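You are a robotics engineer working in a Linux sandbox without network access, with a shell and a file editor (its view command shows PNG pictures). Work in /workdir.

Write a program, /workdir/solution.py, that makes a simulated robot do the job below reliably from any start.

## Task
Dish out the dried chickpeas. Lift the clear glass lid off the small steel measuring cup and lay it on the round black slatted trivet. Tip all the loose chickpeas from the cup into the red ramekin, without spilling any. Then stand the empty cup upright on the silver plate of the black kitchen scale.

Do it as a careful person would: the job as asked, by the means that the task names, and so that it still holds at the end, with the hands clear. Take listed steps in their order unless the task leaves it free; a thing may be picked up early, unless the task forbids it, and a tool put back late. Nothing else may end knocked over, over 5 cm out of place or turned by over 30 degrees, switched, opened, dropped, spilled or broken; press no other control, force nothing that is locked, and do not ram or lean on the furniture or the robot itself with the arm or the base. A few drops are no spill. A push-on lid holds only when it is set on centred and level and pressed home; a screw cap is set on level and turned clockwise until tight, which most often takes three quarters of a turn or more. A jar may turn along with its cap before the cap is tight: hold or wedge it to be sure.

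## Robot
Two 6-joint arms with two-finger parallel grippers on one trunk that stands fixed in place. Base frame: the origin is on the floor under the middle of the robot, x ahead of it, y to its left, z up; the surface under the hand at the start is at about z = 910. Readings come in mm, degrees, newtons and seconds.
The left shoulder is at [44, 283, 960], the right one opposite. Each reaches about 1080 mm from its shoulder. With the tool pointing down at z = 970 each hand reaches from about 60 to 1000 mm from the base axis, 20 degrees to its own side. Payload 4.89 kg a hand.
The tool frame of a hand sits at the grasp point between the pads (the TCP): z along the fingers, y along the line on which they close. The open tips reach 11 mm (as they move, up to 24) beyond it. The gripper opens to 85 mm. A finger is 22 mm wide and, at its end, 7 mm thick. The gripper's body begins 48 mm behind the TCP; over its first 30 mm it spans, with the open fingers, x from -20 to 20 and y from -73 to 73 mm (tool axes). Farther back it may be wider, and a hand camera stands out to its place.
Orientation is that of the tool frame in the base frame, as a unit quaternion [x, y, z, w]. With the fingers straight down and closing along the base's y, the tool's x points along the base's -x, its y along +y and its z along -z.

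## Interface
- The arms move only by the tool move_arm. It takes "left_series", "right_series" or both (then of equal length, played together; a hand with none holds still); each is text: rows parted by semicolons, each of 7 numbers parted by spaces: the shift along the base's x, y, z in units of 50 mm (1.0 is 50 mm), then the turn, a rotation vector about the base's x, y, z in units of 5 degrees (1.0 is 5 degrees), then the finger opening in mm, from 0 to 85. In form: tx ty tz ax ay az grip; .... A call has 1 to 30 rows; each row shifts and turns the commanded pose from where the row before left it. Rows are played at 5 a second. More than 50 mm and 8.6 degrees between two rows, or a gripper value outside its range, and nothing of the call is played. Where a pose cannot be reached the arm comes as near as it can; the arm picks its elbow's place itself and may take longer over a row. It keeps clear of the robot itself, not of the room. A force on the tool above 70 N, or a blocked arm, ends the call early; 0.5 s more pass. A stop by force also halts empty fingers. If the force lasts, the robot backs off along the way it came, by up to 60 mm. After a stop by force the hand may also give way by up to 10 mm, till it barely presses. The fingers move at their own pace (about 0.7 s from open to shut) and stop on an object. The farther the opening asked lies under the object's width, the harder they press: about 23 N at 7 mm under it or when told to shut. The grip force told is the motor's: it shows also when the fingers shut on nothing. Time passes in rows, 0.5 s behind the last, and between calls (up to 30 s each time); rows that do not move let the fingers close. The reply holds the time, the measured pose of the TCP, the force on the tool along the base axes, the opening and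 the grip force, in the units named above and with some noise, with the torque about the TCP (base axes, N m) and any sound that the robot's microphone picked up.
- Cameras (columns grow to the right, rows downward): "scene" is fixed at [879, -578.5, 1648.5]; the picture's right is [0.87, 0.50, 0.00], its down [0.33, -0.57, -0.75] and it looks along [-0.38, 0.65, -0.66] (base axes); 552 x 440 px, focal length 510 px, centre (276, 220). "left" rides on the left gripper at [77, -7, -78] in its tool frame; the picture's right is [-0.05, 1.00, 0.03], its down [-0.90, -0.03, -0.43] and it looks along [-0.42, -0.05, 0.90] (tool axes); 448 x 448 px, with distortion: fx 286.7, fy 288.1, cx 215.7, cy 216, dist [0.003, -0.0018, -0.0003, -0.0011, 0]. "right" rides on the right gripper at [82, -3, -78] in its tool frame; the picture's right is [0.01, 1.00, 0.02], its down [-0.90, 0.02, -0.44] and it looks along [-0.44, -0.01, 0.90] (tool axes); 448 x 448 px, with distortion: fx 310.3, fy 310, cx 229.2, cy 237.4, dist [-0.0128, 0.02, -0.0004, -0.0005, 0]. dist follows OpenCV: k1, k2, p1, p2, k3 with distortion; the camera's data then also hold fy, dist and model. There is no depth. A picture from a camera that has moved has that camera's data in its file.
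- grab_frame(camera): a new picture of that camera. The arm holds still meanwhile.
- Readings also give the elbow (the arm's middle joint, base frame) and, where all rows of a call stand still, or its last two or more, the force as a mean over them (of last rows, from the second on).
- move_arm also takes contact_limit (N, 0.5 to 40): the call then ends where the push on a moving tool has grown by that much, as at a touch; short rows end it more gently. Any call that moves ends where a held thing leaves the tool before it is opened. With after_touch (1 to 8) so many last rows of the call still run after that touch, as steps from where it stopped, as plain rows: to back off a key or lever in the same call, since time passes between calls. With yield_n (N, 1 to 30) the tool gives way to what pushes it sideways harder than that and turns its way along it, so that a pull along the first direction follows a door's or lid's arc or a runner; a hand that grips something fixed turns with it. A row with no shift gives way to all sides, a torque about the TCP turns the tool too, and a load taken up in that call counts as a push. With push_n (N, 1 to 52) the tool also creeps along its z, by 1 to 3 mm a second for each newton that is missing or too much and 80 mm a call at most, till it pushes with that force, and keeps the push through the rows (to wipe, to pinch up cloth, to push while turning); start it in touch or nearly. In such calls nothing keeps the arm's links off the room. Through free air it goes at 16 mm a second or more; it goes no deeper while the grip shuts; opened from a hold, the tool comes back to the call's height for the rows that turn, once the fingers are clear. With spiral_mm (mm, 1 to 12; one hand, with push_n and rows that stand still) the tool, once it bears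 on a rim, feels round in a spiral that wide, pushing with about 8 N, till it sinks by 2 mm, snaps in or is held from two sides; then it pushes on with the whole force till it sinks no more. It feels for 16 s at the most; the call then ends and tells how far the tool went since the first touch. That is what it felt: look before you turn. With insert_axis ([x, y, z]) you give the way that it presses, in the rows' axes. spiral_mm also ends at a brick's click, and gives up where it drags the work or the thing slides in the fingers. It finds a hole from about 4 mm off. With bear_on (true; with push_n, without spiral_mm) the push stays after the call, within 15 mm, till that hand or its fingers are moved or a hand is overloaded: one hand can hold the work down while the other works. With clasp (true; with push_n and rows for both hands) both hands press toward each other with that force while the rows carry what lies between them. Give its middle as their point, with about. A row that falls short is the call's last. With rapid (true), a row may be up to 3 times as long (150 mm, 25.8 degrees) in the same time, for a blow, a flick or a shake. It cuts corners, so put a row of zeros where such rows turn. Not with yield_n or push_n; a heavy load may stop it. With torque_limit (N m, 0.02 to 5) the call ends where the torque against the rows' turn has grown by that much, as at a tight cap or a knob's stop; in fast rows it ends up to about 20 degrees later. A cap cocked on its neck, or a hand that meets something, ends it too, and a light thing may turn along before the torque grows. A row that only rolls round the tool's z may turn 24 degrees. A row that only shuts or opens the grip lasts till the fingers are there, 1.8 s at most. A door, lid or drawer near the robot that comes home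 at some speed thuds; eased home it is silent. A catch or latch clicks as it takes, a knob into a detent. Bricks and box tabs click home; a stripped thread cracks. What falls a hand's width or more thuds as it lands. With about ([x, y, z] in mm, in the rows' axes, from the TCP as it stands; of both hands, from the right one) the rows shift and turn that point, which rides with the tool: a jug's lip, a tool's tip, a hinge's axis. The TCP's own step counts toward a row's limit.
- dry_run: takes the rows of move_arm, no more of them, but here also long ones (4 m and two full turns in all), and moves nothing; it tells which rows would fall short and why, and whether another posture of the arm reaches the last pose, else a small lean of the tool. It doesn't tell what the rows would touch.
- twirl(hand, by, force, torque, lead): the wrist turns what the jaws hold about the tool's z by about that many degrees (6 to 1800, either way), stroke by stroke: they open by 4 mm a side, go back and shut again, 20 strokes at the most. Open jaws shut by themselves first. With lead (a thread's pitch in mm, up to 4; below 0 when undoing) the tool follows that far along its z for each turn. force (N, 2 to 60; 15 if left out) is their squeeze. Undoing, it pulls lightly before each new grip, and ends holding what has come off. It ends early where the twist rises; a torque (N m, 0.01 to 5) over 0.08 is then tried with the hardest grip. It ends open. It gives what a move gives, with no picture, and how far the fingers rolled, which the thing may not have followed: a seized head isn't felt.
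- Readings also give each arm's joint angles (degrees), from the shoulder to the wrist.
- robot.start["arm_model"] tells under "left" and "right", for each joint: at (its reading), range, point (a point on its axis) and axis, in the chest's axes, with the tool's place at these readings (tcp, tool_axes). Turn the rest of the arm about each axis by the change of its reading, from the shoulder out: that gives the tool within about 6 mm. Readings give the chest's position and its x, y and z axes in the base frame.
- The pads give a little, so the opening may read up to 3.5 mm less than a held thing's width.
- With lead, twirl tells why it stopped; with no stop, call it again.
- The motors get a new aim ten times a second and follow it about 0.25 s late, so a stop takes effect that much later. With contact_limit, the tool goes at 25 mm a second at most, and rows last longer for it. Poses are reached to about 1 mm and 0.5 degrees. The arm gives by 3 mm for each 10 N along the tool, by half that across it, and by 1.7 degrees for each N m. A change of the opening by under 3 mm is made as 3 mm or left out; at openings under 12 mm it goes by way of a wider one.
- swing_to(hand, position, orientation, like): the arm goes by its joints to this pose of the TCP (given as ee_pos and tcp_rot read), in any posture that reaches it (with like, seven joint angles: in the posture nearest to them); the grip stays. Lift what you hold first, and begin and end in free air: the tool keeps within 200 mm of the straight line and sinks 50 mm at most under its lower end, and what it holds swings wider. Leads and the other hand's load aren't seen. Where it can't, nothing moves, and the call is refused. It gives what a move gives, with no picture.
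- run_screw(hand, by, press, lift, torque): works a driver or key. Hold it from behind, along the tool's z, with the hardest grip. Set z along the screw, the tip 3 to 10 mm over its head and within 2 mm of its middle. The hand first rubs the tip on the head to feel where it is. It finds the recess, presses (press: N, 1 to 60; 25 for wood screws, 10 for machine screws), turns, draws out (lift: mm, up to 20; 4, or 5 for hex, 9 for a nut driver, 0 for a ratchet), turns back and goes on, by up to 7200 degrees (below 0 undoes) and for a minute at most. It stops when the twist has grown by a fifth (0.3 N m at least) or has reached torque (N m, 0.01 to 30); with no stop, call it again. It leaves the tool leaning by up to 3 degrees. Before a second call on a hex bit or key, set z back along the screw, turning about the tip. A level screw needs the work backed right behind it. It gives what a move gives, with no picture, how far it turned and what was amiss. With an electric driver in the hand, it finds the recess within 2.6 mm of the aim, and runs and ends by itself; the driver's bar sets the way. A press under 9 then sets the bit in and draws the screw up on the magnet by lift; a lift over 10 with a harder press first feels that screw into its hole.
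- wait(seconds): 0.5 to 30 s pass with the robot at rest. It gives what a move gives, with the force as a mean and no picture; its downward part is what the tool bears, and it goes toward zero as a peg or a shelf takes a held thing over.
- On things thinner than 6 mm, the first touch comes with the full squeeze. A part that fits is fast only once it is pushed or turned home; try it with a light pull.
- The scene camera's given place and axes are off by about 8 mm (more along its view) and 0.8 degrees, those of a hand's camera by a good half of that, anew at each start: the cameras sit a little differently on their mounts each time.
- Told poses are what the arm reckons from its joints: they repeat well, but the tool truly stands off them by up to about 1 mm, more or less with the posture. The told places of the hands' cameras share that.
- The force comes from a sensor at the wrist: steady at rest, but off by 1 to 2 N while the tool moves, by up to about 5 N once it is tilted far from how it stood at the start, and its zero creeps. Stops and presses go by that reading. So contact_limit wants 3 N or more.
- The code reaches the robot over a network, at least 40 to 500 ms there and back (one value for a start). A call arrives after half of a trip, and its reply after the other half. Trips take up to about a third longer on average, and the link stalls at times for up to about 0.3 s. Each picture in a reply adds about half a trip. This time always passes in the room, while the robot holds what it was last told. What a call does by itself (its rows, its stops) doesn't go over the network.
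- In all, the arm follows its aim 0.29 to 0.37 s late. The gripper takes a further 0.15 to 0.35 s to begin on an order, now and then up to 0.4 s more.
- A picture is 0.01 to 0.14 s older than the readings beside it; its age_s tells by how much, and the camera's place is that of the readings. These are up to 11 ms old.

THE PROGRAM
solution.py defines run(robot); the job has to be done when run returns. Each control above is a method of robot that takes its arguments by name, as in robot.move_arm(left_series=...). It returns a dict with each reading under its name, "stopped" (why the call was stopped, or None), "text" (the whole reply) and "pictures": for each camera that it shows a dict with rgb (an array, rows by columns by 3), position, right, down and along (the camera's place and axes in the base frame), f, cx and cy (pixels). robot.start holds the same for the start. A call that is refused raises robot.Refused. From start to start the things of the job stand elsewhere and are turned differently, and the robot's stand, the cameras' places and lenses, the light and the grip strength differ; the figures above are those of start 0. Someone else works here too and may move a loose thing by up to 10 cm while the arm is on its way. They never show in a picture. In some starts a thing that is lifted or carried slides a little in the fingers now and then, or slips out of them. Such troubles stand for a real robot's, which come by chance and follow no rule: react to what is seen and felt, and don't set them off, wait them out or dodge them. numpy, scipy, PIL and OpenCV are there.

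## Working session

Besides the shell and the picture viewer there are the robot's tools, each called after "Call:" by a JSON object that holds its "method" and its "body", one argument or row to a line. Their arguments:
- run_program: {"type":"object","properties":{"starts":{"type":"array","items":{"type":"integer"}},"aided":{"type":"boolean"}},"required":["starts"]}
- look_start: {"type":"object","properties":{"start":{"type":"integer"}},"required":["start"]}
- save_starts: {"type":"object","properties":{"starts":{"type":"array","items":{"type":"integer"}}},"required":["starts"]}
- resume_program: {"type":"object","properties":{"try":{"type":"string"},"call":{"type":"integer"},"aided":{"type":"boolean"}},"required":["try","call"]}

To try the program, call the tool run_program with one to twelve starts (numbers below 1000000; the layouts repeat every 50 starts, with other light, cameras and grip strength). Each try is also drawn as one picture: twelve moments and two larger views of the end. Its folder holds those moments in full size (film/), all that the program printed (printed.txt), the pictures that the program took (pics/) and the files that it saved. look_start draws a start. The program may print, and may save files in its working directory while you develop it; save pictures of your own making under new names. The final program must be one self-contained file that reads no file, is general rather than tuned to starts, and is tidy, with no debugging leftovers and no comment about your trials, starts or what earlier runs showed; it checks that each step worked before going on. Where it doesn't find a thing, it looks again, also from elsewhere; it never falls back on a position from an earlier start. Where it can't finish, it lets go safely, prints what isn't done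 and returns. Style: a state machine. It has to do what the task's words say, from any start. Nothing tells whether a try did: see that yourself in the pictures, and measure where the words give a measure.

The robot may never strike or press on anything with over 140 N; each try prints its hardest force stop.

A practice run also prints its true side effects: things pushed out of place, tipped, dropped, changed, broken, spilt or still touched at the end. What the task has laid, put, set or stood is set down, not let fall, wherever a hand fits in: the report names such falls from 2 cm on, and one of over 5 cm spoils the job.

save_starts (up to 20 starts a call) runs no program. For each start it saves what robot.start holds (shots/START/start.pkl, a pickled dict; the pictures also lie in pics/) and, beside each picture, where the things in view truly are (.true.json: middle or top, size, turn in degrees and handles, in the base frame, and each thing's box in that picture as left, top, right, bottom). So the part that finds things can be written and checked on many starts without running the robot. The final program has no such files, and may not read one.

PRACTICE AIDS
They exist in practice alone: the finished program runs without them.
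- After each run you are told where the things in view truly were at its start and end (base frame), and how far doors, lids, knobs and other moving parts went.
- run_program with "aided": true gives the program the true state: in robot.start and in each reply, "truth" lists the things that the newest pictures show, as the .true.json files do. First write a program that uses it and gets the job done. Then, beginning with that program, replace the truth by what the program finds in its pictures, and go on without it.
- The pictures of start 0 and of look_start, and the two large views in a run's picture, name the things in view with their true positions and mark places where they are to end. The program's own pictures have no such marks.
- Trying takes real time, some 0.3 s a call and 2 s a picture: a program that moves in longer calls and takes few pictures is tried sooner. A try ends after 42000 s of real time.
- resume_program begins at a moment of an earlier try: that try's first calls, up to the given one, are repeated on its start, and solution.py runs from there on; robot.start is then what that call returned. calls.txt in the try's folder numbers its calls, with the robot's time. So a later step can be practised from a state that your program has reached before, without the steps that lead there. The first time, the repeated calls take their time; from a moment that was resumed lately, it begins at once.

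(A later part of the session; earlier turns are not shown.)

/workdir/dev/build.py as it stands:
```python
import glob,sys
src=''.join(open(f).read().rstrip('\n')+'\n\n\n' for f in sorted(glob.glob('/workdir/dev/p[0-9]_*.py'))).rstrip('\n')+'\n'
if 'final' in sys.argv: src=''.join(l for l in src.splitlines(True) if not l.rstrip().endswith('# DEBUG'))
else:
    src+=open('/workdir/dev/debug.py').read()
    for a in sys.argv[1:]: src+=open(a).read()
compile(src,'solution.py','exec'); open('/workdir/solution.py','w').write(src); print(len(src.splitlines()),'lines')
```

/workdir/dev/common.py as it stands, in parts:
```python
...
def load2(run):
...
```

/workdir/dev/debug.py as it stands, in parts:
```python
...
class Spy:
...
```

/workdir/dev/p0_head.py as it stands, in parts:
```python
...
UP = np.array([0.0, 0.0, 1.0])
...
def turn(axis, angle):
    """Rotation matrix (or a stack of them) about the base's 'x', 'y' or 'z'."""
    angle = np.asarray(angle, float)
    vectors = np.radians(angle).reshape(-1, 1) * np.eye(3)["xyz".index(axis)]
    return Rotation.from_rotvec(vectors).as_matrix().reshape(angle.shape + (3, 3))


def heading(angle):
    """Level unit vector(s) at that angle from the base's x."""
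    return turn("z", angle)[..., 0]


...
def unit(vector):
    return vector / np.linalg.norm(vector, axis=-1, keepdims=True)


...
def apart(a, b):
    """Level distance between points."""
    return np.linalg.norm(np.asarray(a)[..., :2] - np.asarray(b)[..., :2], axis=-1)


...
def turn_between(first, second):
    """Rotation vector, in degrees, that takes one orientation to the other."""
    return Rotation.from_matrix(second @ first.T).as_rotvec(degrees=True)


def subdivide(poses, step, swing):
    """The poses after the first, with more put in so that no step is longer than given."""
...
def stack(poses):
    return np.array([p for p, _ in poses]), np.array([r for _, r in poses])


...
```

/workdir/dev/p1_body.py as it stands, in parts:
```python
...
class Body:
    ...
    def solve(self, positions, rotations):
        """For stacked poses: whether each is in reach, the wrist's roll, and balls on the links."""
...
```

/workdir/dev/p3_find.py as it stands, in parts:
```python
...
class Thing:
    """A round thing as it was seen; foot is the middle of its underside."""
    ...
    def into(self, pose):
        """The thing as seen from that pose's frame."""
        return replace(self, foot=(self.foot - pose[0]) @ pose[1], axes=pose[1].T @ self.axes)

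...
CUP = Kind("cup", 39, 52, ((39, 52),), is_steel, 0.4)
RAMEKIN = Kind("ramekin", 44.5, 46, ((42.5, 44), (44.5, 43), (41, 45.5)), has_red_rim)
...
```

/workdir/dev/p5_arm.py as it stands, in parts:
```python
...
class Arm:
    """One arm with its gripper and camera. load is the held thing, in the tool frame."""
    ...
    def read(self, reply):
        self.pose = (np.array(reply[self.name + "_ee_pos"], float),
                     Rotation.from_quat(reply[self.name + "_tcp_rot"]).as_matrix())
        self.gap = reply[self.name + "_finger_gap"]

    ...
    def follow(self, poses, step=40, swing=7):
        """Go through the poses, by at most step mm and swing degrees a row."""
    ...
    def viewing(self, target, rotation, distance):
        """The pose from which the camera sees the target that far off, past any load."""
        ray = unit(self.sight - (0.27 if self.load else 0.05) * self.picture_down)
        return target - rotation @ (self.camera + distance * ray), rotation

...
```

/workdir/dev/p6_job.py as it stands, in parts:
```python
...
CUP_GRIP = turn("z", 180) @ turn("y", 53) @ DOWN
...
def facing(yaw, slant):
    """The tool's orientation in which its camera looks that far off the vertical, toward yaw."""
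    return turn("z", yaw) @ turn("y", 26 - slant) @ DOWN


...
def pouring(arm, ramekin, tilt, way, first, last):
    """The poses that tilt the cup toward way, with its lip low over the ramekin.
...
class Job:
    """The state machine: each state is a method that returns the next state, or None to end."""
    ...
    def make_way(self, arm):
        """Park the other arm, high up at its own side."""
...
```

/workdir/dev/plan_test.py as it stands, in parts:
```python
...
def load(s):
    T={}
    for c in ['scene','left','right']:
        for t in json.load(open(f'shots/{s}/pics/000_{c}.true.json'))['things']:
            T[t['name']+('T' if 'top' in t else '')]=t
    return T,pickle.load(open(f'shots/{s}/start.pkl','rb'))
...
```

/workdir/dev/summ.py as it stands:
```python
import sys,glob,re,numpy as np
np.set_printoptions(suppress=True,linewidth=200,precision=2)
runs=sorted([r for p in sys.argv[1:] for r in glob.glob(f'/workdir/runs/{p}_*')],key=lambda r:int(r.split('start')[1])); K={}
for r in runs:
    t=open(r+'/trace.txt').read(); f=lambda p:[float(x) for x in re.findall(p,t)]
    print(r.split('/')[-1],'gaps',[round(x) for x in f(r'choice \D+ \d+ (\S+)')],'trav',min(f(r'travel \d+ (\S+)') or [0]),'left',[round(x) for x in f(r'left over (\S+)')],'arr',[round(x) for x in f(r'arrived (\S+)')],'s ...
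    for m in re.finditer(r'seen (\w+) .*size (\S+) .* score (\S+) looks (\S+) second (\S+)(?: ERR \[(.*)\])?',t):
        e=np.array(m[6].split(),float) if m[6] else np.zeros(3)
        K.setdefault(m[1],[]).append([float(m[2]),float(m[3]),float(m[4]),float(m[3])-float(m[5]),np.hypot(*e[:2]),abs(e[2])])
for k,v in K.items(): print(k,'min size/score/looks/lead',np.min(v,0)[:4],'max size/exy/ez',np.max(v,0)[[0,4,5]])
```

```bash
cd /workdir; python dev/summ.py 009
```

```text
009_start0 gaps [10, -3, 18, 28] trav 16.23 left [0] arr [5827] set [-0.7, 4.2] oth psls [] []
009_start4 gaps [10, 26, 17, 26] trav 15.19 left [0] arr [5945] set [0.4, 0.3] oth plss [] ['measuring cup [-1.  1. -3.]']
009_start11 gaps [11, 11, 28, 22, 11, 10, -10, 4, -10, 13] trav 15.2 left [] arr [] set [1.0] oth pssl ['the lid slipped out of the fingers', 'the right arm fell short', 'the right arm fell short', 'the right arm fell short', 'there is no room to pour', 'the right arm fell short', 'there is no room to pour'] []
009_start12 gaps [10, 25, 6, 29] trav 15.24 left [0] arr [6417] set [0.1, 0.7] oth plss ['the left arm fell short'] []
009_start14 gaps [10, 6, 10, 26, 26] trav 16.4 left [0] arr [6327] set [0.4, 2.5] oth plss ['the cup slipped out of the fingers'] []
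009_start15 gaps [11, 25, 25, 25] trav 15.18 left [0] arr [6732] set [1.0, 7.4] oth plss [] ['measuring cup [ 0.  0. -6.]']
009_start16 gaps [11, 26, 27, 22, 27] trav 15.21 left [0] arr [6270] set [1.3, 0.1] oth plss ['the cup slipped out of the fingers'] []
009_start17 gaps [11, 11, 18, 25] trav 15.19 left [0] arr [5486] set [1.2, 1.0] oth sspl ['the right arm fell short'] []
009_start18 gaps [11, 13, 20, 27] trav 15.47 left [0] arr [5673] set [4.5, 1.9] oth plss [] ['measuring cup [ 0.  0. -3.]']
009_start19 gaps [10, 13, 11, -24, -24, -24, -24, -24] trav 15.01 left [] arr [] set [3.4] oth spls ['the cup slipped out of the fingers', 'the cup slipped out of the fingers', 'there is no room to take the cup', 'there is no room to take the cup', 'there is no room to take the cup', 'there is no room to take the cup', 'there is no room to take the cup'] []
009_start51 gaps [9, 18, 20, 28] trav 15.37 left [0] arr [5295] set [-1.7, 2.7] oth plss [] ['measuring cup [ 0.  1. -2.]']
009_start52 gaps [10, 23, 26, 16, 33] trav 15.06 left [0] arr [5146] set [5.0, 2.0] oth lpss ['the cup slipped out of the fingers'] ['measuring cup [0. 2. 0.]']
lid min size/score/looks/lead [0.96 0.27 3.16 0.05] max size/exy/ez [1.01 2.42 1.5 ]
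trivet min size/score/looks/lead [1.   0.43 1.19 0.43] max size/exy/ez [1.02 2.69 1.7 ]
cup min size/score/looks/lead [0.99 0.51 1.18 0.  ] max size/exy/ez [1.03 2.86 2.1 ]
ramekin min size/score/looks/lead [0.97 0.44 1.14 0.44] max size/exy/ez [1.03 2.64 2.  ]
scale min size/score/looks/lead [0.98 0.67 1.3  0.67] max size/exy/ez [1.   1.93 1.6 ]
```

```bash
cd /workdir; grep -B2 TROUBLE runs/009_start12/trace.txt runs/009_start17/trace.txt -h | cut -c1-200; echo; sed -n '/STATE pour/,$p' runs/009_start11/trace.txt | head -40 | cut -c1-190; echo; sed -n '/choice take the cup/,$p' runs/009_start19/trace.txt | grep -v "^  shot [0-9]*$" | grep -v "^travel 0" | head -42 | cut -c1-260
```

```text
  r 23.20 21 [ 350. -459. 1239.] err 0.99 gap 85.30 F [-0.2, 0.3, -0.2]   
  l 27.10 16 [ 719.   39. 1240.] err 17.20 gap 85.30 F [-0.4, 0.8, -0.3]   
TROUBLE the left arm fell short
--
  l 2.60 9 [ 350.  460. 1240.] err 0.24 gap 85.10 F [0.6, -0.4, -0.1]   
  r 5.60 11 [ 715.  -32. 1240.] err 8.64 gap 85.10 F [0.3, -0.2, 0.3]   
TROUBLE the right arm fell short

STATE pour
travel 2 15.93
  r 179.20 14 [ 656.   31. 1061.] err 0.40 gap 77.60 F [0.2, -0.4, -0.5]  inhand [-41.9  -1.1 -22.6] tilt 0  
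  shot 28 held [-1.6 -0.2  7.1] [-0.6 -0.3] 0.37
  seen ramekin [693.8 167.4 914.2] size 1.03 lean 0.00 yaw 0.00 score 0.48 looks 1.39 second 0.00 ERR [ 0.8 -0.6  0.9]
choice pour 185 22.06 22.34
plan (array([140]), array([20]), array([0]))
travel 0 15.79
  r 183.60 13 [ 735.  134. 1023.] err 0.65 gap 77.60 F [0.8, -0.1, -1.2]  inhand [-42.   -0.2 -21.8] tilt 1  
  r 187.20 13 [ 724.  141. 1016.] err 0.86 gap 77.60 F [-0.5, 0.1, -1.3]  inhand [-41.9  -0.6 -19.8] tilt 56  
  shot 29 held [-0.1  0.4  7.8] [-4.5 -0.9] 0.37
  seen ramekin [694.1 167.2 914.2] size 1.02 lean 0.00 yaw 0.00 score 0.49 looks 2.07 second 0.00 ERR [ 1.1 -0.8  0.7]
  r 191.80 15 [ 715.  151. 1010.] err 0.63 gap 77.60 F [-1.2, 0.7, 0.4]  inhand [-41.5  -0.4 -20.1] tilt 84  
  shot 30 held [-2.8  0.3  9.7] [-6.3 -0.3] 0.26
  r 199.30 29 [ 705.  158. 1007.] err 5.96 gap 77.60 F [-1.2, -0.1, 1.8]  inhand [-42.   -0.4 -19.6] tilt 110  
TROUBLE the right arm fell short
STATE recover
STATE decide
STATE pour
travel 1 22.69
  r 206.10 29 [ 660.   38. 1058.] err 1.38 gap 77.60 F [1.3, 0.6, -1.0]  inhand [-42.1  -1.6 -16.5] tilt 3  
  shot 31 held [-0.1  0.7  8.4] [-6.5 -3.1] 0.28
  seen ramekin [693.9 168.1 914.2] size 0.98 lean 0.00 yaw 0.00 score 0.52 looks 1.16 second 0.00 ERR [ 0.9  0.1 -0.3]
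choice pour 185 10.67 11.77
plan (array([140]), array([20]), array([0]))
travel 0 15.79
  r 210.80 14 [ 737.  134. 1019.] err 1.44 gap 77.60 F [0.7, 0.2, -1.9]  inhand [-42.8  -1.6 -17.3] tilt 1  
  r 214.40 13 [ 726.  142. 1016.] err 0.89 gap 77.60 F [-0.4, 0.1, -0.7]  inhand [-42.   -1.7 -18.1] tilt 59  
  shot 32 held [-0.8 -0.   8.6] [-7.4 -2.2] 0.39
  seen ramekin [693.1 167.5 914.2] size 0.99 lean 0.00 yaw 0.00 score 0.45 looks 1.76 second 0.00 ERR [ 0.1 -0.5  0.1]
  r 218.90 14 [ 715.  150. 1008.] err 0.73 gap 77.60 F [-0.9, 0.3, 0.0]  inhand [-41.9  -1.4 -17.6] tilt 84  
  shot 33 held [-0.6  0.1  8.3] [-7.3 -2.2] 0.39
  r 226.30 29 [ 704.  161. 1008.] err 6.95 gap 77.60 F [-1.2, 0.0, 0.9]  inhand [-42.2  -0.9 -17.6] tilt 106  
TROUBLE the right arm fell short
STATE recover
STATE decide
STATE pour
travel 1 24.88
  r 233.10 29 [ 662.   41. 1058.] err 0.60 gap 77.60 F [1.0, -0.2, -0.1]  inhand [-42.3  -1.6 -17.4] tilt 0  
  shot 34 held [-0.7  0.1  8. ] [-6.8 -3.7] 0.27

choice take the cup 8 12.79 12.79
  r 112.10 7 [478. -31. 992.] err 0.42 gap 85.10 F [-0.8, 0.3, 0.9]   
  seen cup [482.1   4.3 919.1] size 1.00 lean 0.00 yaw 0.00 score 0.66 looks 1.18 second 0.00 ERR [-0.2 -1.2  1. ]
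  r 115.00 10 [483.   5. 965.] err 0.62 gap 85.10 F [-0.9, 0.0, 0.3]   
  r 116.50 2 [483.   5. 965.] err 0.32 gap 79.20 F [-0.2, 0.0, 1.6]   
  r 118.00 8 [ 482.    4. 1008.] err 20.71 gap 55.20 F [-0.7, 0.5, 0.0]  inhand [-71.8  -1.   11.8] tilt 0 stopped in row 5 (right hand): the held thing left the tool; the comma 
TROUBLE the cup slipped out of the fingers
STATE recover
  r 121.30 2 [ 482.    4. 1008.] err 0.17 gap 85.10 F [-0.7, 0.6, 0.0]   
  r 122.80 4 [ 482.    4. 1049.] err 0.28 gap 85.10 F [-0.8, 0.6, -0.4]   
STATE decide
STATE take_cup
  r 125.60 10 [ 496.   -6. 1086.] err 0.40 gap 85.10 F [-0.3, 0.2, 0.3]   
  r 128.60 11 [ 459.  -54. 1070.] err 0.48 gap 85.10 F [-0.3, 0.8, 0.6]   
  seen cup [483.9  12.6 919.1] size 0.99 lean 0.00 yaw 0.00 score 0.58 looks 1.22 second 0.00 ERR [ 0.2 -0.4  0.9]
  seen cup [483.9  12.6 919.1] size 0.99 lean 0.00 yaw -98.50 score 0.58 ERR [ 0.2 -0.4  0.9]
choice take the cup 11 10.97 10.97
travel 1 33.46
  r 131.00 7 [481. -23. 992.] err 0.20 gap 85.10 F [-0.9, 0.1, 0.9]   
  seen cup [484.   12.1 919.1] size 0.99 lean 0.00 yaw 0.00 score 0.65 looks 1.18 second 0.00 ERR [ 0.3 -0.9  0.9]
  r 134.10 11 [484.  13. 965.] err 0.69 gap 85.10 F [-0.7, 0.0, 0.8]   
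  r 135.80 2 [484.  13. 965.] err 0.22 gap 78.80 F [0.1, -0.2, 1.4]   
  r 138.10 8 [ 484.   13. 1029.] err 0.41 gap 78.80 F [-0.5, 0.6, -0.3]  inhand [-42.2  -2.9 -21.5] tilt 0  
STATE decide
STATE pour
travel 4 21.05
  r 142.40 23 [ 768.  -39. 1079.] err 47.18 gap 55.20 F [-0.6, 0.2, 0.7]  inhand [-139.8  -17.9   40.1] tilt 0 stopped in row 19 (right hand): the held thing left the tool; the comm 
TROUBLE the cup slipped out of the fingers
STATE recover
  r 145.70 2 [ 768.  -39. 1080.] err 0.24 gap 85.10 F [-1.1, 0.2, 0.7]   
  r 147.20 4 [ 768.  -39. 1119.] err 0.37 gap 85.10 F [-0.6, 0.6, 0.0]   
STATE decide
STATE take_cup
  r 150.10 11 [ 780.  -50. 1086.] err 0.88 gap 85.10 F [-0.3, 0.1, 0.8]   
  r 153.20 11 [ 744.  -97. 1070.] err 0.91 gap 85.10 F [-0.1, 1.0, 0.2]   
  seen cup [731.1 -41.2 919.1] size 0.99 lean 0.00 yaw 0.00 score 0.55 looks 1.21 second 0.44 ERR [-0.4 -0.7  0.9]
  r 156.80 13 [ 747.  -48. 1085.] err 1.18 gap 85.10 F [0.0, -0.4, 0.3]   
  r 159.80 11 [ 724. -105. 1070.] err 1.51 gap 85.10 F [-0.4, 0.5, 0.5]   
  seen cup [731.6 -40.7 919.1] size 1.00 lean 0.00 yaw 0.00 score 0.55 looks 1.22 second 0.00 ERR [ 0.  -0.2  1. ]
  seen cup [731.6 -40.7 919.1] size 1.00 lean 0.00 yaw -87.50 score 0.55 ERR [ 0.  -0.2  1. ]
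choice take the cup 2 -23.86 -13.33
TROUBLE there is no room to take the cup
```

```bash
cd /workdir; ls runs/009_start11; sed -n '78,84p' runs/009_start11/calls.txt | cut -c1-200; cat > dev/t1.py <<'E'
exec(open('dev/common.py').read())
def info(B,P,R):
    along=R[:,2]; wrist=P-B.hand*along; sp=wrist-B.base; pan=np.degrees(np.arctan2(sp[1],sp[0])-np.arcsin(B.offset/apart(wrist,B.base)))
    ac=heading(pan+90); link=unit(np.cross(along,ac)); knee=wrist-B.link*link; r,h=(knee-B.base)@heading(pan),knee[2]-B.base[2]
    return 'pan %.0f bend %.1f roll %.0f along.across %.2f'%(pan,np.degrees(np.arccos(min(1,(r*r+h*h-B.upper**2-B.fore**2)/2/B.upper/B.fore))),B.solve(P[None],R[None])[1][0],along@ac),link,wrist
class Rb: start=pickle.load(open('shots/11/start.pkl','rb'))
A=Arm(Rb,'right'); S,M,lv=load2('runs/009_start11'); s=S[30]; A.load=s.load.into(s.tool)
ram=Thing(RAMEKIN,np.array([694.1,167.2,914.2]),np.eye(3),1.02)
for t in (60,84,100,105,110,115): P,R=pouring(A,ram,np.array([t]),np.array([140]),20,0); print(t,P[0],*info(A.body,P[0],R[0]))
print(Rb.start['arm_model']['right']['range'])
for st,n in ((12,'left'),(17,'right')):
    Rb.start=pickle.load(open(f'shots/{st}/start.pkl','rb')); A=Arm(Rb,n); q=A.viewing(np.array([800,40*A.side,910]),facing(0,30),440); print(q[0],*info(A.body,*q))
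E
python dev/t1.py; grep -B8 -A14 "TROUBLE the lid" runs/009_start11/trace.txt | cut -c1-200
```

```text
cal.pkl
calls.txt
clutter.png
film
film.png
log.pkl
pics
printed.txt
solution.py
trace.txt
78 179.2 s move_arm
79 179.5 s grab_frame
80 183.6 s move_arm
81 187.2 s move_arm
82 187.6 s grab_frame
83 191.8 s move_arm
84 192.2 s grab_frame
60 [ 726.64  140.5  1014.07] pan 35 bend 30.6 roll 76 along.across -0.21 [0.82 0.56 0.13] [ 673.93  164.68 1249.07]
84 [ 716.19  149.08 1007.57] pan 42 bend 33.6 roll 79 along.across -0.60 [0.74 0.66 0.11] [ 603.89  243.31 1200.18]
100 [ 708.17  155.81 1006.55] pan 46 bend 38.2 roll 82 along.across -0.80 [0.7  0.71 0.1 ] [ 559.55  280.52 1151.29]
105 [ 705.59  157.97 1006.67] pan 47 bend 39.3 roll 83 along.across -0.85 [0.68 0.72 0.1 ] [ 547.88  290.31 1133.95]
110 [ 703.02  160.13 1006.5 ] pan 47 bend 40.2 roll 84 along.across -0.89 [0.67 0.73 0.09] [ 537.4   299.1  1115.35]
115 [ 700.47  162.27 1006.04] pan 48 bend 41.0 roll 85 along.across -0.93 [0.66 0.74 0.07] [ 528.22  306.81 1095.64]
[[-170.0, 170.0], [-95.0, 112.0], [0.0, 0.0], [2.0, 164.0], [-66.0, 273.0], [-170.0, 170.0], [-175.0, 175.0]]
[ 730.35   26.12 1241.17] pan -21 bend 0.0 roll -21 along.across 0.02 [ 0.93 -0.36  0.07] [ 713.46   26.12 1482.66]
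[ 723.52  -29.29 1240.69] pan 21 bend 0.0 roll 21 along.across -0.02 [0.93 0.36 0.07] [ 706.64  -29.29 1482.1 ]
  l 83.00 16 [ 453.   40. 1016.] err 0.47 gap 85.20 F [0.0, 0.5, 1.3]   
  shot 16
  seen lid [453.3  40.5 966.2] size 1.00 lean 0.00 yaw 0.00 score 0.48 looks 3.16 second 0.21 ERR [ 0.3  0.5 -0.2]
  l 87.80 17 [453.  41. 983.] err 5.78 gap 85.20 F [-0.4, 0.9, 0.7]  stopped in row 16 (left hand): the force on the tool changed by as muc 
lid touch True [ 0.2  0.  -1.2]
  l 89.20 2 [453.  41. 986.] err 0.17 gap 85.20 F [0.6, 0.6, 0.3]   
  l 91.00 2 [453.  41. 986.] err 0.00 gap 79.20 F [0.5, 0.9, 0.3]   
  l 92.50 5 [ 453.   41. 1011.] err 0.47 gap 57.20 F [-0.6, 1.1, -0.1]  inhand [ 0.1 -0.9 36.2] tilt 0 stopped in row 5 (left hand): the held thing left the tool; the comman 
TROUBLE the lid slipped out of the fingers
STATE recover
  l 96.40 2 [ 453.   41. 1011.] err 0.22 gap 85.20 F [-0.3, 1.1, -0.2]   
  l 98.20 4 [ 453.   41. 1051.] err 0.52 gap 85.20 F [-0.2, 0.1, 0.0]   
STATE decide
STATE take_lid
travel 0 30.88
  l 102.20 15 [ 462.   46. 1012.] err 0.53 gap 85.20 F [-0.3, -0.4, 0.9]   
  shot 17
travel 0 30.88
  l 109.70 29 [ 445.   35. 1012.] err 0.80 gap 85.20 F [0.4, 0.4, 0.7]   
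  shot 18
  seen lid [452.8  40.6 966.2] size 1.00 lean 0.00 yaw 0.00 score 0.41 looks 3.40 second 0.00 ERR [-0.2  0.6 -0.3]
  seen lid [452.7  40.3 967.3] size 1.00 lean 0.59 yaw 0.00 score 0.44 ERR [-0.4  0.4  0.7]
choice take the lid 6 10.94 11.12
```

View /workdir/runs/009_start11/film.png

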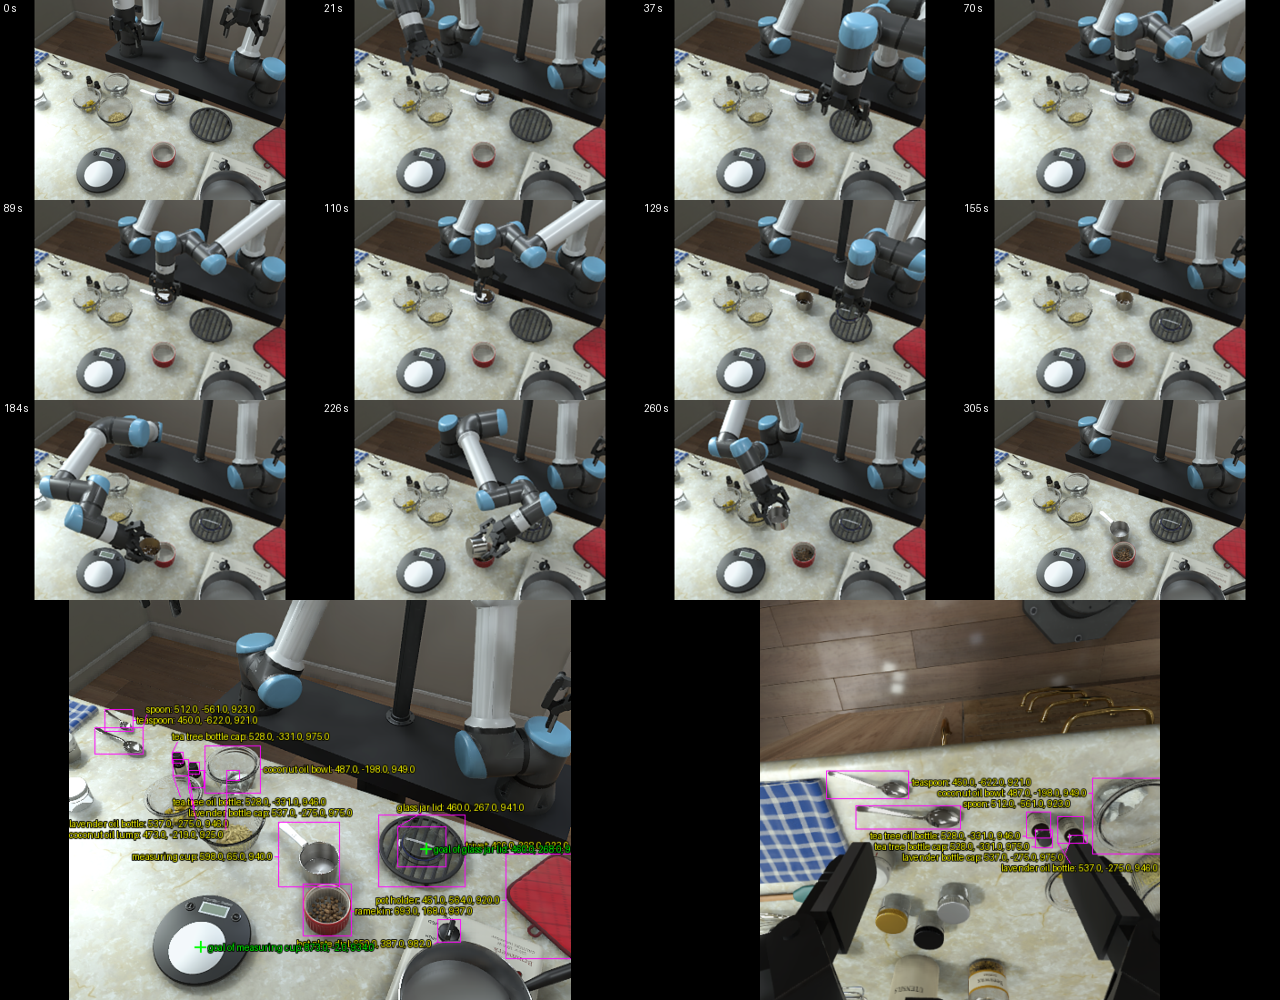

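```bash
cd /workdir; cat > dev/x1.py <<'E'

def run(robot):
    A=Arm.__new__(Arm); A.robot=robot; A.name='right'; A.read(robot.start); A.grip=56
    A.load=Thing(CUP,CUP_GRIP.T@np.array([-2.8,.3,9.7]),CUP_GRIP.T@turn('y',-6.3)); A.load=replace(A.load,foot=A.load.foot-52*A.load.axes[:,2])
    ram=Thing(RAMEKIN,np.array([694.1,167.2,914.2]),np.eye(3),1.02)
    def ser(ps): return ';'.join(' '.join('%.5f'%v for v in [*((p1-p0)/50),*(turn_between(r0,r1)/5),56]) for (p0,r0),(p1,r1) in zip([A.pose]+ps,ps))
    for way,last in ((140,0),(160,0),(110,0),(140,-25)):
        ps=list(zip(*pouring(A,ram,np.arange(100,130),np.array([way]),20,last)))
        print(way,last,robot.dry_run(right_series=ser(ps))['text'][:400])
    ps=list(zip(*pouring(A,ram,np.arange(86,116),np.array([140]),20,0)))
    r=robot.move_arm(right_series=ser(ps)); print([l for l in r['text'].splitlines() if not l.startswith(('left','chest'))],ps[-1][0])
E
python dev/build.py dev/x1.py
```

```text
1145 lines
```

Call:
{"method": "resume_program", "body": {
  "try": "009_start11",
  "call": 83
}}

```text
start 11: the program ran to its end; ended at 201 s after 5 calls; force stops 0; side effects: measuring cup tipped; measuring cup is still touched; picture: runs/010_start11/film.png
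truly, at the start (base frame, mm): glass jar lid middle [453.0, 40.0, 975.0], turned -85.0 degrees; trivet top [460.0, 268.0, 932.0], turned -173.0 degrees; measuring cup middle [457.0, -2.0, 940.0], turned -85.0 degrees; ramekin middle [693.0, 168.0, 937.0], turned -136.0 degrees; scale plate top [873.0, -2.0, 934.0], turned -75.0 degrees; coconut oil bowl middle [487.0, -198.0, 949.0], turned -85.0 degrees; lavender bottle cap middle [537.0, -275.0, 975.0], turned -67.0 degrees; coconut oil lump middle [476.0, -186.0, 927.0]; coconut oil lump middle [511.0, -206.0, 927.0]; coconut oil lump middle [473.0, -219.0, 925.0]; coconut oil lump middle [501.0, -223.0, 926.0]; ribbed glass bowl middle [636.0, -92.0, 959.0], turned -56.0 degrees; lavender oil bottle middle [537.0, -275.0, 946.0], turned -67.0 degrees; tea tree bottle cap middle [528.0, -331.0, 975.0], turned -104.0 degrees; shea butter bowl middle [630.0, -252.0, 949.0], turned -75.0 degrees; tea tree oil bottle middle [528.0, -331.0, 946.0], turned -104.0 degrees
truly, at the end (base frame, mm): glass jar lid middle [460.0, 267.0, 941.0], turned -84.0 degrees; trivet top [460.0, 268.0, 932.0], turned -173.0 degrees; measuring cup middle [706.0, 157.0, 1053.0], turned 140.0 degrees; ramekin middle [693.0, 168.0, 937.0], turned -136.0 degrees; scale plate top [873.0, -2.0, 934.0], turned -75.0 degrees; scale power button middle [790.0, 24.0, 934.0], slid to -0.0 (shut 0.0, open 2.0); hot plate dial middle [650.0, 387.0, 982.0], turned to 0.0 degrees (shut 0.0, open 165.0); kitchen scale middle [852.0, -8.0, 924.0], turned -75.0 degrees; scale tare button middle [814.0, -67.0, 934.0], slid to -0.0 (shut 0.0, open 2.0); ribbed glass bowl middle [636.0, -92.0, 959.0], turned -56.0 degrees; trivet middle [460.0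, 268.0, 923.0], turned -173.0 degrees; electric hot plate middle [740.0, 444.0, 950.0], turned -85.0 degrees; shallow saucepan middle [729.0, 502.0, 1032.0], turned 135.0 degrees; pot holder middle [451.0, 564.0, 920.0], turned -115.0 degrees; coconut oil lump middle [476.0, -186.0, 927.0]; shea butter bowl middle [630.0, -252.0, 949.0], turned -75.0 degrees
truly, parts that move: scale power button slides from 0 (shut) to 2 (open) mm: -0 at the start, -0 to -0 on the way, -0 at the end; scale tare button slides from 0 (shut) to 2 (open) mm: -0 at the start, -0 to -0 on the way, -0 at the end; hot plate dial turns from 0 (shut) to 165 (open) degrees: 0 at the start, 0 to 0 on the way, 0 at the end; top island chest drawer slides from 0 (shut) to 475 (open) mm: 0 at the start, 0 to 0 on the way, 0 at the end
140 0 right hand would fall short: row 12, 13, 14, 15, 16, 17, 18, 19, 20, 21, 22, 23, 24, 25, 26, 27, 28, 29, 30 (row 12: the arm would meet the robot's body; short by 2.0 mm and 3.0 degrees; no clear posture reaches the last pose from here; it does with the tool turned by [2.0, -1.0, 15.0] degrees about the base axes)
160 0 right hand would fall short: row 17, 18, 19, 20, 21, 22, 23, 24, 25, 26, 27, 28, 29, 30 (row 17: the arm would meet the robot's body; short by 2.0 mm and 3.0 degrees; another posture of the arm reaches the last pose)
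110 0 right hand would fall short: row 1, 2, 3, 4, 5, 6, 7, 8, 9, 10, 11, 12, 13, 14, 15, 16, 17, 18, 19, 20, 21, 22, 23, 24, 25, 26, 27, 28, 29, 30 (row 1: joint 3 at its end (1 is at the shoulder); short by 8.0 mm and 21.0 degrees; no clear posture reaches the last pose from here)
140 -25 right hand would fall short: row 1, 2, 3, 4, 5, 6, 7, 8, 9, 10, 11, 12, 13, 14, 15, 16, 17, 18, 19, 20, 21, 22, 23, 24, 25, 26, 27, 28, 29, 30 (row 1: joint 3 at its end (1 is at the shoulder); short by 5.0 mm and 16.0 degrees; no clear posture reaches the last pose from here)
['clock: 200.4', 'right_ee_pos: [704.5, 158.9, 1006.9]', 'right_tcp_rot: [0.293, 0.809, -0.176, 0.478]', 'right_force: [-1.0, 0.5, 0.8]', 'right_wrist_torque: [0.1, 0.1, 0.08]', 'right_finger_gap: 77.6', 'right_finger_force: 26.3', 'right_joint angles: [47.1, 59.3, 0.0, 39.8, 104.2, 151.1, 83.9]', 'right_elbow: [304.2, -146.9, 1176.8]', "right joints allow a turn about the tool's z of: [90.0, 0.0]"] [ 700.6  162.1 1006.1]
```

```bash
cd /workdir; cat > dev/x1.py <<'E'

def run(robot):
    import re
    J=Job(Spy(robot)); A=J.right; J.make_way(A); B=A.body
    def ser(ps): return ';'.join(' '.join('%.5f'%v for v in [*((p1-p0)/50),*(turn_between(r0,r1)/5),85]) for (p0,r0),(p1,r1) in zip([A.pose]+ps,ps))
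    out,across=heading(20),heading(110); knee=B.base+450*out+B.offset*across+450*UP
    def pose(q,roll,el):
        link=np.cos(np.radians(el))*out+np.sin(np.radians(el))*UP; dn=np.cross(across,link)
        z=np.sin(np.radians(q))*dn+np.cos(np.radians(q))*across
        R=np.array([-link,np.cross(z,-link),z]).T@turn('z',roll)
        return knee+B.link*link+B.hand*z,R
    A.follow([pose(90,0,0)]); res=[]
    for el in (0,-50,50):
      for roll in range(-150,171,40):
        ps=[pose(90,roll*k/4,el*k/4) for k in range(1,5)]+[pose(q,roll,el) for q in range(116,168,2)]
        r=robot.dry_run(right_series=ser(ps)); m=re.search(r'\(row (\d+): (.{22})',r['text'])
        if m:
            p=ps[int(m[1])-3]; ok,ro,L=B.solve(*stack([p])); c=p[0]+B.balls[:,:3]@p[1].T
            d=(np.linalg.norm(c[:,None]-L[0,:11],axis=2)-B.balls[:,3:]-46)
            print(el,roll,ro.round(),116+2*(int(m[1])-7),m[2],d.min().round(),np.unravel_index(d.argmin(),d.shape))
        else: print(el,roll,r)
    print({k:v for k,v in r.items() if k!='text'})
E
python dev/build.py dev/x1.py; grep -n "" runs/009_start19/calls.txt | sed -n '58,84p' | cut -d: -f2 | tr '\n' ';'
```

```text
1156 lines
58 109.8 s move_arm;59 109.8 s grab_frame;60 112.1 s move_arm;61 112.2 s grab_frame;62 115.0 s move_arm;63 116.5 s move_arm;64 118.0 s move_arm;65 119.6 s wait;66 121.3 s move_arm;67 122.8 s move_arm;68 125.6 s move_arm;69 125.6 s grab_frame;70 128.6 s move_arm;71 128.7 s grab_frame;72 131.0 s move_arm;73 131.1 s grab_frame;74 134.1 s move_arm;75 135.8 s move_arm;76 138.1 s move_arm;77 142.4 s move_arm;78 143.9 s wait;79 145.7 s move_arm;80 147.2 s move_arm;81 150.1 s move_arm;82 150.2 s grab_frame;83 153.2 s move_arm;84 153.2 s grab_frame;
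```

Call:
{"method": "run_program", "body": {
  "starts": [16],
  "aided": true
}}

```text
start 16: the program ran to its end; ended at 14 s after 29 calls; force stops 0; side effects: none; picture: runs/011_start16/film.png
truly, at the start (base frame, mm): glass jar lid middle [469.0, -94.0, 973.0], turned -92.0 degrees; trivet top [473.0, 135.0, 931.0], turned -26.0 degrees; measuring cup middle [468.0, -136.0, 939.0], turned -92.0 degrees; ramekin middle [789.0, -35.0, 936.0], turned -3.0 degrees; scale plate top [887.0, -217.0, 932.0], turned -73.0 degrees; trivet middle [473.0, 135.0, 922.0], turned -26.0 degrees; coconut oil bowl middle [477.0, -335.0, 947.0], turned -92.0 degrees; coconut oil lump middle [467.0, -322.0, 926.0]
truly, at the end (base frame, mm): glass jar lid middle [469.0, -94.0, 973.0], turned -92.0 degrees; trivet top [473.0, 135.0, 931.0], turned -26.0 degrees; measuring cup middle [468.0, -136.0, 939.0], turned -92.0 degrees; ramekin middle [789.0, -35.0, 936.0], turned -3.0 degrees; scale plate top [887.0, -217.0, 932.0], turned -73.0 degrees; ribbed glass bowl middle [648.0, -257.0, 958.0], turned -104.0 degrees; coconut oil bowl middle [477.0, -335.0, 947.0], turned -92.0 degrees; coconut oil lump middle [467.0, -322.0, 926.0]; coconut oil lump middle [499.0, -345.0, 925.0]; trivet middle [473.0, 135.0, 922.0], turned -26.0 degrees; coconut oil lump middle [461.0, -354.0, 924.0]; pot holder middle [535.0, 437.0, 919.0], turned -82.0 degrees; scale power button middle [803.0, -195.0, 932.0], slid to -0.0 (shut 0.0, open 2.0); shea butter lump middle [617.0, -378.0, 923.0]; shea butter lump middle [598.0, -387.0, 924.0]; shea butter bowl middle [613.0, -404.0, 947.0], turned -82.0 degrees
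truly, parts that move: scale power button slides from 0 (shut) to 2 (open) mm: -0 at the start, -0 to -0 on the way, -0 at the end
e': [101.0, 101.0, 17.0], 'yaw': -92.0, 'tilt': 0, 'foot_top_z': [965.0, 982.0]}, {'name': 'trivet', 'top': [473.0, 135.0, 931.0], 'size': [122.0, 122.0], 'yaw': -26.0}, {'name': 'measuring cup', 'centre': [468.0, -136.0, 939.0], 'size': [165.0, 78.0, 52.0], 'yaw': -92.0, 'tilt': 0, 'foot_top_z': [913.0, 965.0], 'handles': [[467.0, -185.0, 963.0]]}, {'name': 'ramekin', 'centre': [789.0, -35.0, 936.0], 'size': [90.0, 88.0, 46.0], 'yaw': -3.0, 'tilt': 0, 'foot_top_z': [913.0, 959.0]}, {'name': 'scale plate', 'top': [887.0, -217.0, 932.0], 'size': [100.0, 100.0], 'yaw': -73.0}, {'name': 'ribbed glass bowl', 'centre': [648.0, -257.0, 958.0], 'size': [144.0, 144.0, 90.0], 'yaw': -104.0, 'tilt': 0, 'foot_top_z': [913.0, 1003.0]}, {'name': 'coconut oil bowl', 'centre': [477.0, -335.0, 947.0], 'size': [127.0, 127.0, 69.0], 'yaw': -92.0, 'tilt': 0, 'foot_top_z': [913.0, 981.0]}, {'name': 'coconut oil lump', 'centre': [467.0, -322.0, 926.0], 'corners': [[484.0, -328.0, 925.0], [467.0, -301.0, 922.0], [452.0, -315.0, 927.0], [465.0, -343.0, 923.0]], 'top_z': 939.0}, {'name': 'coconut oil lump', 'centre': [499.0, -345.0, 925.0], 'corners': [[514.0, -348.0, 927.0], [486.0, -336.0, 922.0], [484.0, -343.0, 923.0], [513.0, -353.0, 928.0]], 'top_z': 935.0}, {'name': 'trivet', 'centre': [473.0, 135.0, 922.0], 'size': [180.0, 180.0, 18.0], 'yaw': -26.0, 'tilt': 0, 'foot_top_z': [913.0, 931.0]}, {'name': 'coconut oil lump', 'centre': [461.0, -354.0, 924.0], 'corners': [[475.0, -352.0, 921.0], [455.0, -340.0, 923.0], [449.0, -348.0, 919.0], [467.0, -365.0, 922.0]], 'top_z': 933.0}, {'name': 'coconut oil lump', 'centre': [488.0, -361.0, 924.0], 'corners': [[503.0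, -355.0, 924.0], [498.0, -353.0, 919.0], [475.0, -362.0, 923.0], [485.0, -370.0, 921.0]], 'top_z': 935.0}, {'name': 'pot holder', 'centre': [535.0, 437.0, 919.0], 'size': [182.0, 201.0, 12.0], 'yaw': -82.0, 'tilt': 0, 'foot_top_z': [913.0, 925.0]}, {'name': 'scale power button', 'centre': [803.0, -195.0, 932.0], 'handles': [[803.0, -195.0, 934.0]], 'moves': 'slides', 'axis': [0.0, 0.0, -1.0], 'now': -0.0, 'shut_open': [0.0, 2.0]}, {'name': 'shea butter lump', 'centre': [617.0, -378.0, 923.0], 'corners': [[624.0, -377.0, 923.0], [619.0, -372.0, 920.0], [611.0, -376.0, 923.0], [619.0, -383.0, 921.0]], 'top_z': 928.0}, {'name': 'shea butter lump', 'centre': [598.0, -387.0, 924.0], 'corners': [[605.0, -393.0, 921.0], [602.0, -379.0, 920.0], [587.0, -387.0, 925.0], [589.0, -392.0, 926.0]], 'top_z': 930.0}], 'pictures': {}}
```

```bash
cd /workdir; cut -c1-110 runs/011_start16/printed.txt
cat > dev/x1.py <<'E'

def run(robot):
    robot=Spy(robot)
    A=Arm.__new__(Arm); A.robot=robot; A.name='right'; A.read(robot.start); A.grip=55.2; A.load=Thing(CUP,CUP_GRIP.T@[0,0,-46],CUP_GRIP.T)
    p,R=A.pose
    try:
        for k in range(3):
            A.follow([(p+[0,0,50],R),(p+[80,60,50],R)],20); A.follow([(p+[80,60,50],turn('z',-20)@R)],20,3); A.follow([(p,R)],20,3)
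    except Trouble as t: print(t)
    print(open('trace.txt').read())
E
python dev/build.py dev/x1.py
```

```text
0 -150 [-150.] 148 the arm would meet the 24.0 (np.int64(10), np.int64(9))
0 -110 [-110.] 146 the arm would meet the 27.0 (np.int64(10), np.int64(9))
0 -70 [-70.] 160 the arm would meet the 5.0 (np.int64(18), np.int64(9))
0 -30 {'stopped': None, 'text': 'every row is in reach', 'every row is in reach': '', 'truth': [{'name': 'glas
0 10 {'stopped': None, 'text': 'every row is in reach', 'every row is in reach': '', 'truth': [{'name': 'glass
0 50 [50.] 146 the arm would meet the 23.0 (np.int64(4), np.int64(9))
0 90 [90.] 152 the arm would meet the 25.0 (np.int64(4), np.int64(9))
0 130 {'stopped': None, 'text': 'every row is in reach', 'every row is in reach': '', 'truth': [{'name': 'glas
0 170 {'stopped': None, 'text': 'every row is in reach', 'every row is in reach': '', 'truth': [{'name': 'glas
-50 -150 [-150.] 154 the arm would meet the 17.0 (np.int64(10), np.int64(9))
-50 -110 [-110.] 148 the arm would meet the 20.0 (np.int64(10), np.int64(0))
-50 -70 [-70.] 158 the arm would meet the 4.0 (np.int64(18), np.int64(9))
-50 -30 {'stopped': None, 'text': 'every row is in reach', 'every row is in reach': '', 'truth': [{'name': 'gl
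-50 10 {'stopped': None, 'text': 'every row is in reach', 'every row is in reach': '', 'truth': [{'name': 'gla
-50 50 [50.] 148 the arm would meet the 19.0 (np.int64(4), np.int64(9))
-50 90 [90.] 150 the arm would meet the 22.0 (np.int64(4), np.int64(0))
-50 130 {'stopped': None, 'text': 'every row is in reach', 'every row is in reach': '', 'truth': [{'name': 'gl
-50 170 {'stopped': None, 'text': 'every row is in reach', 'every row is in reach': '', 'truth': [{'name': 'gl
50 -150 [-150.] 148 the arm would meet the 24.0 (np.int64(10), np.int64(9))
50 -110 [-110.] 144 the arm would meet the 31.0 (np.int64(10), np.int64(9))
50 -70 [-70.] 156 the arm would meet the 3.0 (np.int64(18), np.int64(9))
50 -30 {'stopped': None, 'text': 'every row is in reach', 'every row is in reach': '', 'truth': [{'name': 'gla
50 10 {'stopped': None, 'text': 'every row is in reach', 'every row is in reach': '', 'truth': [{'name': 'glas
50 50 [50.] 144 the arm would meet the 27.0 (np.int64(4), np.int64(9))
50 90 [90.] 148 the arm would meet the 30.0 (np.int64(13), np.int64(10))
50 130 {'stopped': None, 'text': 'every row is in reach', 'every row is in reach': '', 'truth': [{'name': 'gla
50 170 {'stopped': None, 'text': 'every row is in reach', 'every row is in reach': '', 'truth': [{'name': 'gla
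{'stopped': None, 'every row is in reach': '', 'truth': [{'name': 'glass jar lid', 'centre': [469.0, -94.0, 97
1144 lines
```

Call:
{"method": "resume_program", "body": {
  "try": "009_start19",
  "call": 76,
  "aided": true
}}

```text
start 19: the program ran to its end; ended at 160 s after 9 calls; force stops 0; side effects: measuring cup is still touched; picture: runs/012_start19/film.png
truly, at the start (base frame, mm): glass jar lid middle [482.0, 5.0, 979.0], turned -89.0 degrees; trivet top [512.0, 229.0, 936.0], turned -66.0 degrees; measuring cup middle [483.0, -37.0, 944.0], turned -89.0 degrees; ramekin middle [840.0, 90.0, 941.0], turned 10.0 degrees; scale plate top [922.0, -60.0, 938.0], turned -91.0 degrees; coconut oil bowl middle [503.0, -235.0, 952.0], turned -89.0 degrees; ribbed glass bowl middle [633.0, -93.0, 963.0], turned -145.0 degrees; coconut oil lump middle [493.0, -223.0, 931.0]; trivet middle [512.0, 229.0, 927.0], turned -66.0 degrees; coconut oil lump middle [526.0, -244.0, 931.0]; coconut oil lump middle [488.0, -255.0, 929.0]; lavender bottle cap middle [549.0, -314.0, 979.0], turned -70.0 degrees; coconut oil lump middle [516.0, -260.0, 930.0]; hot plate dial middle [696.0, 341.0, 986.0], turned to 0.0 degrees (shut 0.0, open 165.0); lavender oil bottle middle [549.0, -314.0, 950.0], turned -70.0 degrees; tea tree bottle cap middle [556.0, -371.0, 979.0], turned -129.0 degrees
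truly, at the end (base frame, mm): glass jar lid middle [514.0, 229.0, 945.0], turned -87.0 degrees; trivet top [512.0, 229.0, 936.0], turned -66.0 degrees; measuring cup middle [478.0, -28.0, 1008.0], turned -99.0 degrees; ramekin middle [840.0, 90.0, 941.0], turned 10.0 degrees; scale plate top [922.0, -60.0, 938.0], turned -91.0 degrees; ribbed glass bowl middle [633.0, -93.0, 963.0], turned -145.0 degrees; trivet middle [512.0, 229.0, 927.0], turned -66.0 degrees; coconut oil lump middle [493.0, -223.0, 931.0]; coconut oil bowl middle [503.0, -235.0, 952.0], turned -89.0 degrees; lavender bottle cap middle [549.0, -314.0, 979.0], turned -70.0 degrees; shea butter lump middle [627.0, -280.0, 929.0]; lavender oil bottle middle [549.0, -314.0, 950.0], turned -70.0 degrees; pot holder middle [498.0, 521.0, 924.0], turned -111.0 degrees; shea butter bowl middle [644.0, -296.0, 952.0], turned -79.0 degrees; shea butter lump middle [630.0, -303.0, 931.0]; shea butter lump middle [662.0, -286.0, 933.0]
truly, parts that move: hot plate dial turns from 0 (shut) to 165 (open) degrees: 0 at the start, 0 to 0 on the way, 0 at the end; scale power button slides from 0 (shut) to 2 (open) mm: -0 at the start, -0 to -0 on the way, -0 at the end; scale tare button slides from 0 (shut) to 2 (open) mm: -0 at the start, -0 to -0 on the way, -0 at the end; top island chest drawer slides from 0 (shut) to 475 (open) mm: 0 at the start, 0 to 0 on the way, 0 at the end
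  r 140.70 9 [ 564.   73. 1078.] err 0.64 gap 78.80 F [-0.6, 0.0, 0.0]  inhand [-41.6  -3.6 -21.4] tilt 0  
  r 143.00 8 [ 564.   73. 1080.] err 1.62 gap 78.80 F [-0.9, 0.7, -0.6]  inhand [-41.8  -3.3 -20.5] tilt 0  
  r 145.30 8 [ 485.   13. 1027.] err 1.40 gap 78.80 F [-0.7, 0.4, -0.3]  inhand [-42.   -3.4 -21.6] tilt 0  
  r 147.80 9 [ 564.   73. 1079.] err 0.42 gap 78.80 F [-0.6, 0.2, 0.3]  inhand [-41.6  -3.6 -20.9] tilt 0  
  r 150.20 8 [ 565.   73. 1079.] err 0.71 gap 78.80 F [-0.8, 0.4, -0.6]  inhand [-41.5  -3.2 -21.8] tilt 0  
  r 152.50 8 [ 484.   13. 1028.] err 0.44 gap 78.80 F [-0.7, 0.4, -0.3]  inhand [-41.7  -3.2 -21.4] tilt 0  
  r 155.00 9 [ 564.   73. 1079.] err 0.22 gap 78.80 F [-1.3, 0.0, 0.1]  inhand [-41.7  -2.8 -20.6] tilt 0  
  r 157.30 8 [ 564.   73. 1079.] err 0.70 gap 78.80 F [-0.4, 0.4, -0.7]  inhand [-42.4  -3.7 -21.1] tilt 0  
  r 159.70 8 [ 485.   14. 1028.] err 0.66 gap 78.80 F [-0.1, 0.4, 0.2]  inhand [-41.6  -3.2 -21.3] tilt 0
```

```bash
cd /workdir; cat > dev/x1.py <<'E'

def run(robot):
    robot=Spy(robot)
    A=Arm.__new__(Arm); A.robot=robot; A.name='right'; A.read(robot.start); A.grip=55.2; A.load=Thing(CUP,CUP_GRIP.T@[0,0,-46],CUP_GRIP.T)
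    p,R=A.pose; R1=turn('z',70)@CUP_GRIP
    try:
        F=subdivide([(p,R),(p+[0,0,50],R),(np.array([786,-42,1079.]),R1),(np.array([786,-42,1036.]),R1)],20,5)
        A.follow(F[:10],25)
        for k in range(10,len(F),2): A.follow(F[k:k+2],25)
        for k in range(2): A.follow(F[::-1],25); A.follow(F,25)
    except Trouble as t: print(t)
    print(open('trace.txt').read())
E
python dev/build.py dev/x1.py; grep "row 19" runs/009_start19/trace.txt | cut -c150-
```

```text
1146 lines
ld thing left the tool; the comm 
```

Call:
{"method": "resume_program", "body": {
  "try": "009_start19",
  "call": 76,
  "aided": true
}}

```text
start 19: the program ran to its end; ended at 145 s after 4 calls; force stops 0; side effects: measuring cup was dropped, not set down; picture: runs/013_start19/film.png
truly, at the start (base frame, mm): glass jar lid middle [482.0, 5.0, 979.0], turned -89.0 degrees; trivet top [512.0, 229.0, 936.0], turned -66.0 degrees; measuring cup middle [483.0, -37.0, 944.0], turned -89.0 degrees; ramekin middle [840.0, 90.0, 941.0], turned 10.0 degrees; scale plate top [922.0, -60.0, 938.0], turned -91.0 degrees; coconut oil bowl middle [503.0, -235.0, 952.0], turned -89.0 degrees; ribbed glass bowl middle [633.0, -93.0, 963.0], turned -145.0 degrees; coconut oil lump middle [493.0, -223.0, 931.0]; trivet middle [512.0, 229.0, 927.0], turned -66.0 degrees; coconut oil lump middle [526.0, -244.0, 931.0]; coconut oil lump middle [488.0, -255.0, 929.0]; lavender bottle cap middle [549.0, -314.0, 979.0], turned -70.0 degrees; coconut oil lump middle [516.0, -260.0, 930.0]; hot plate dial middle [696.0, 341.0, 986.0], turned to 0.0 degrees (shut 0.0, open 165.0); lavender oil bottle middle [549.0, -314.0, 950.0], turned -70.0 degrees; tea tree bottle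 cap middle [556.0, -371.0, 979.0], turned -129.0 degrees
truly, at the end (base frame, mm): glass jar lid middle [514.0, 229.0, 945.0], turned -87.0 degrees; trivet top [512.0, 229.0, 936.0], turned -66.0 degrees; measuring cup middle [764.0, -78.0, 948.0], turned -31.0 degrees; ramekin middle [840.0, 90.0, 941.0], turned 10.0 degrees; scale plate top [922.0, -60.0, 938.0], turned -91.0 degrees; ribbed glass bowl middle [633.0, -93.0, 963.0], turned -145.0 degrees; scale power button middle [849.0, -11.0, 938.0], slid to -0.0 (shut 0.0, open 2.0); scale tare button middle [847.0, -105.0, 938.0], slid to -0.0 (shut 0.0, open 2.0); kitchen scale middle [900.0, -59.0, 928.0], turned -91.0 degrees; shea butter lump middle [662.0, -286.0, 933.0]; shea butter bowl middle [644.0, -296.0, 952.0], turned -79.0 degrees; shea butter lump middle [627.0, -280.0, 929.0]; shea butter lump middle [630.0, -303.0, 931.0]; coconut oil bowl middle [503.0, -235.0, 952.0], turned -89.0 degrees; coconut oil lump middle [493.0, -223.0, 931.0]; lavender bottle cap middle [549.0, -314.0, 979.0], turned -70.0 degrees
truly, parts that move: hot plate dial turns from 0 (shut) to 165 (open) degrees: 0 at the start, 0 to 0 on the way, 0 at the end; scale power button slides from 0 (shut) to 2 (open) mm: -0 at the start, -0 to -0 on the way, -0 at the end; scale tare button slides from 0 (shut) to 2 (open) mm: -0 at the start, -0 to -0 on the way, -0 at the end
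the cup slipped out of the fingers
  r 141.00 11 [ 617.  -12. 1079.] err 0.97 gap 78.80 F [-1.0, 0.4, -0.8]  inhand [-41.7  -3.3 -21. ] tilt 0  
  r 142.40 3 [ 654.  -17. 1079.] err 0.80 gap 78.80 F [-0.7, 0.1, -0.5]  inhand [-41.7  -2.9 -20.7] tilt 0  
  r 143.70 3 [ 692.  -25. 1079.] err 0.50 gap 78.80 F [-0.9, 0.3, -0.4]  inhand [-41.4  -3.3 -21. ] tilt 1  
  r 144.90 3 [ 729.  -32. 1079.] err 0.44 gap 55.20 F [-1.3, 0.3, 0.4]  inhand [-127.1   47.4   51.2] tilt 2 stopped in row 3 (right hand): the held thing left the tool; the comma
```

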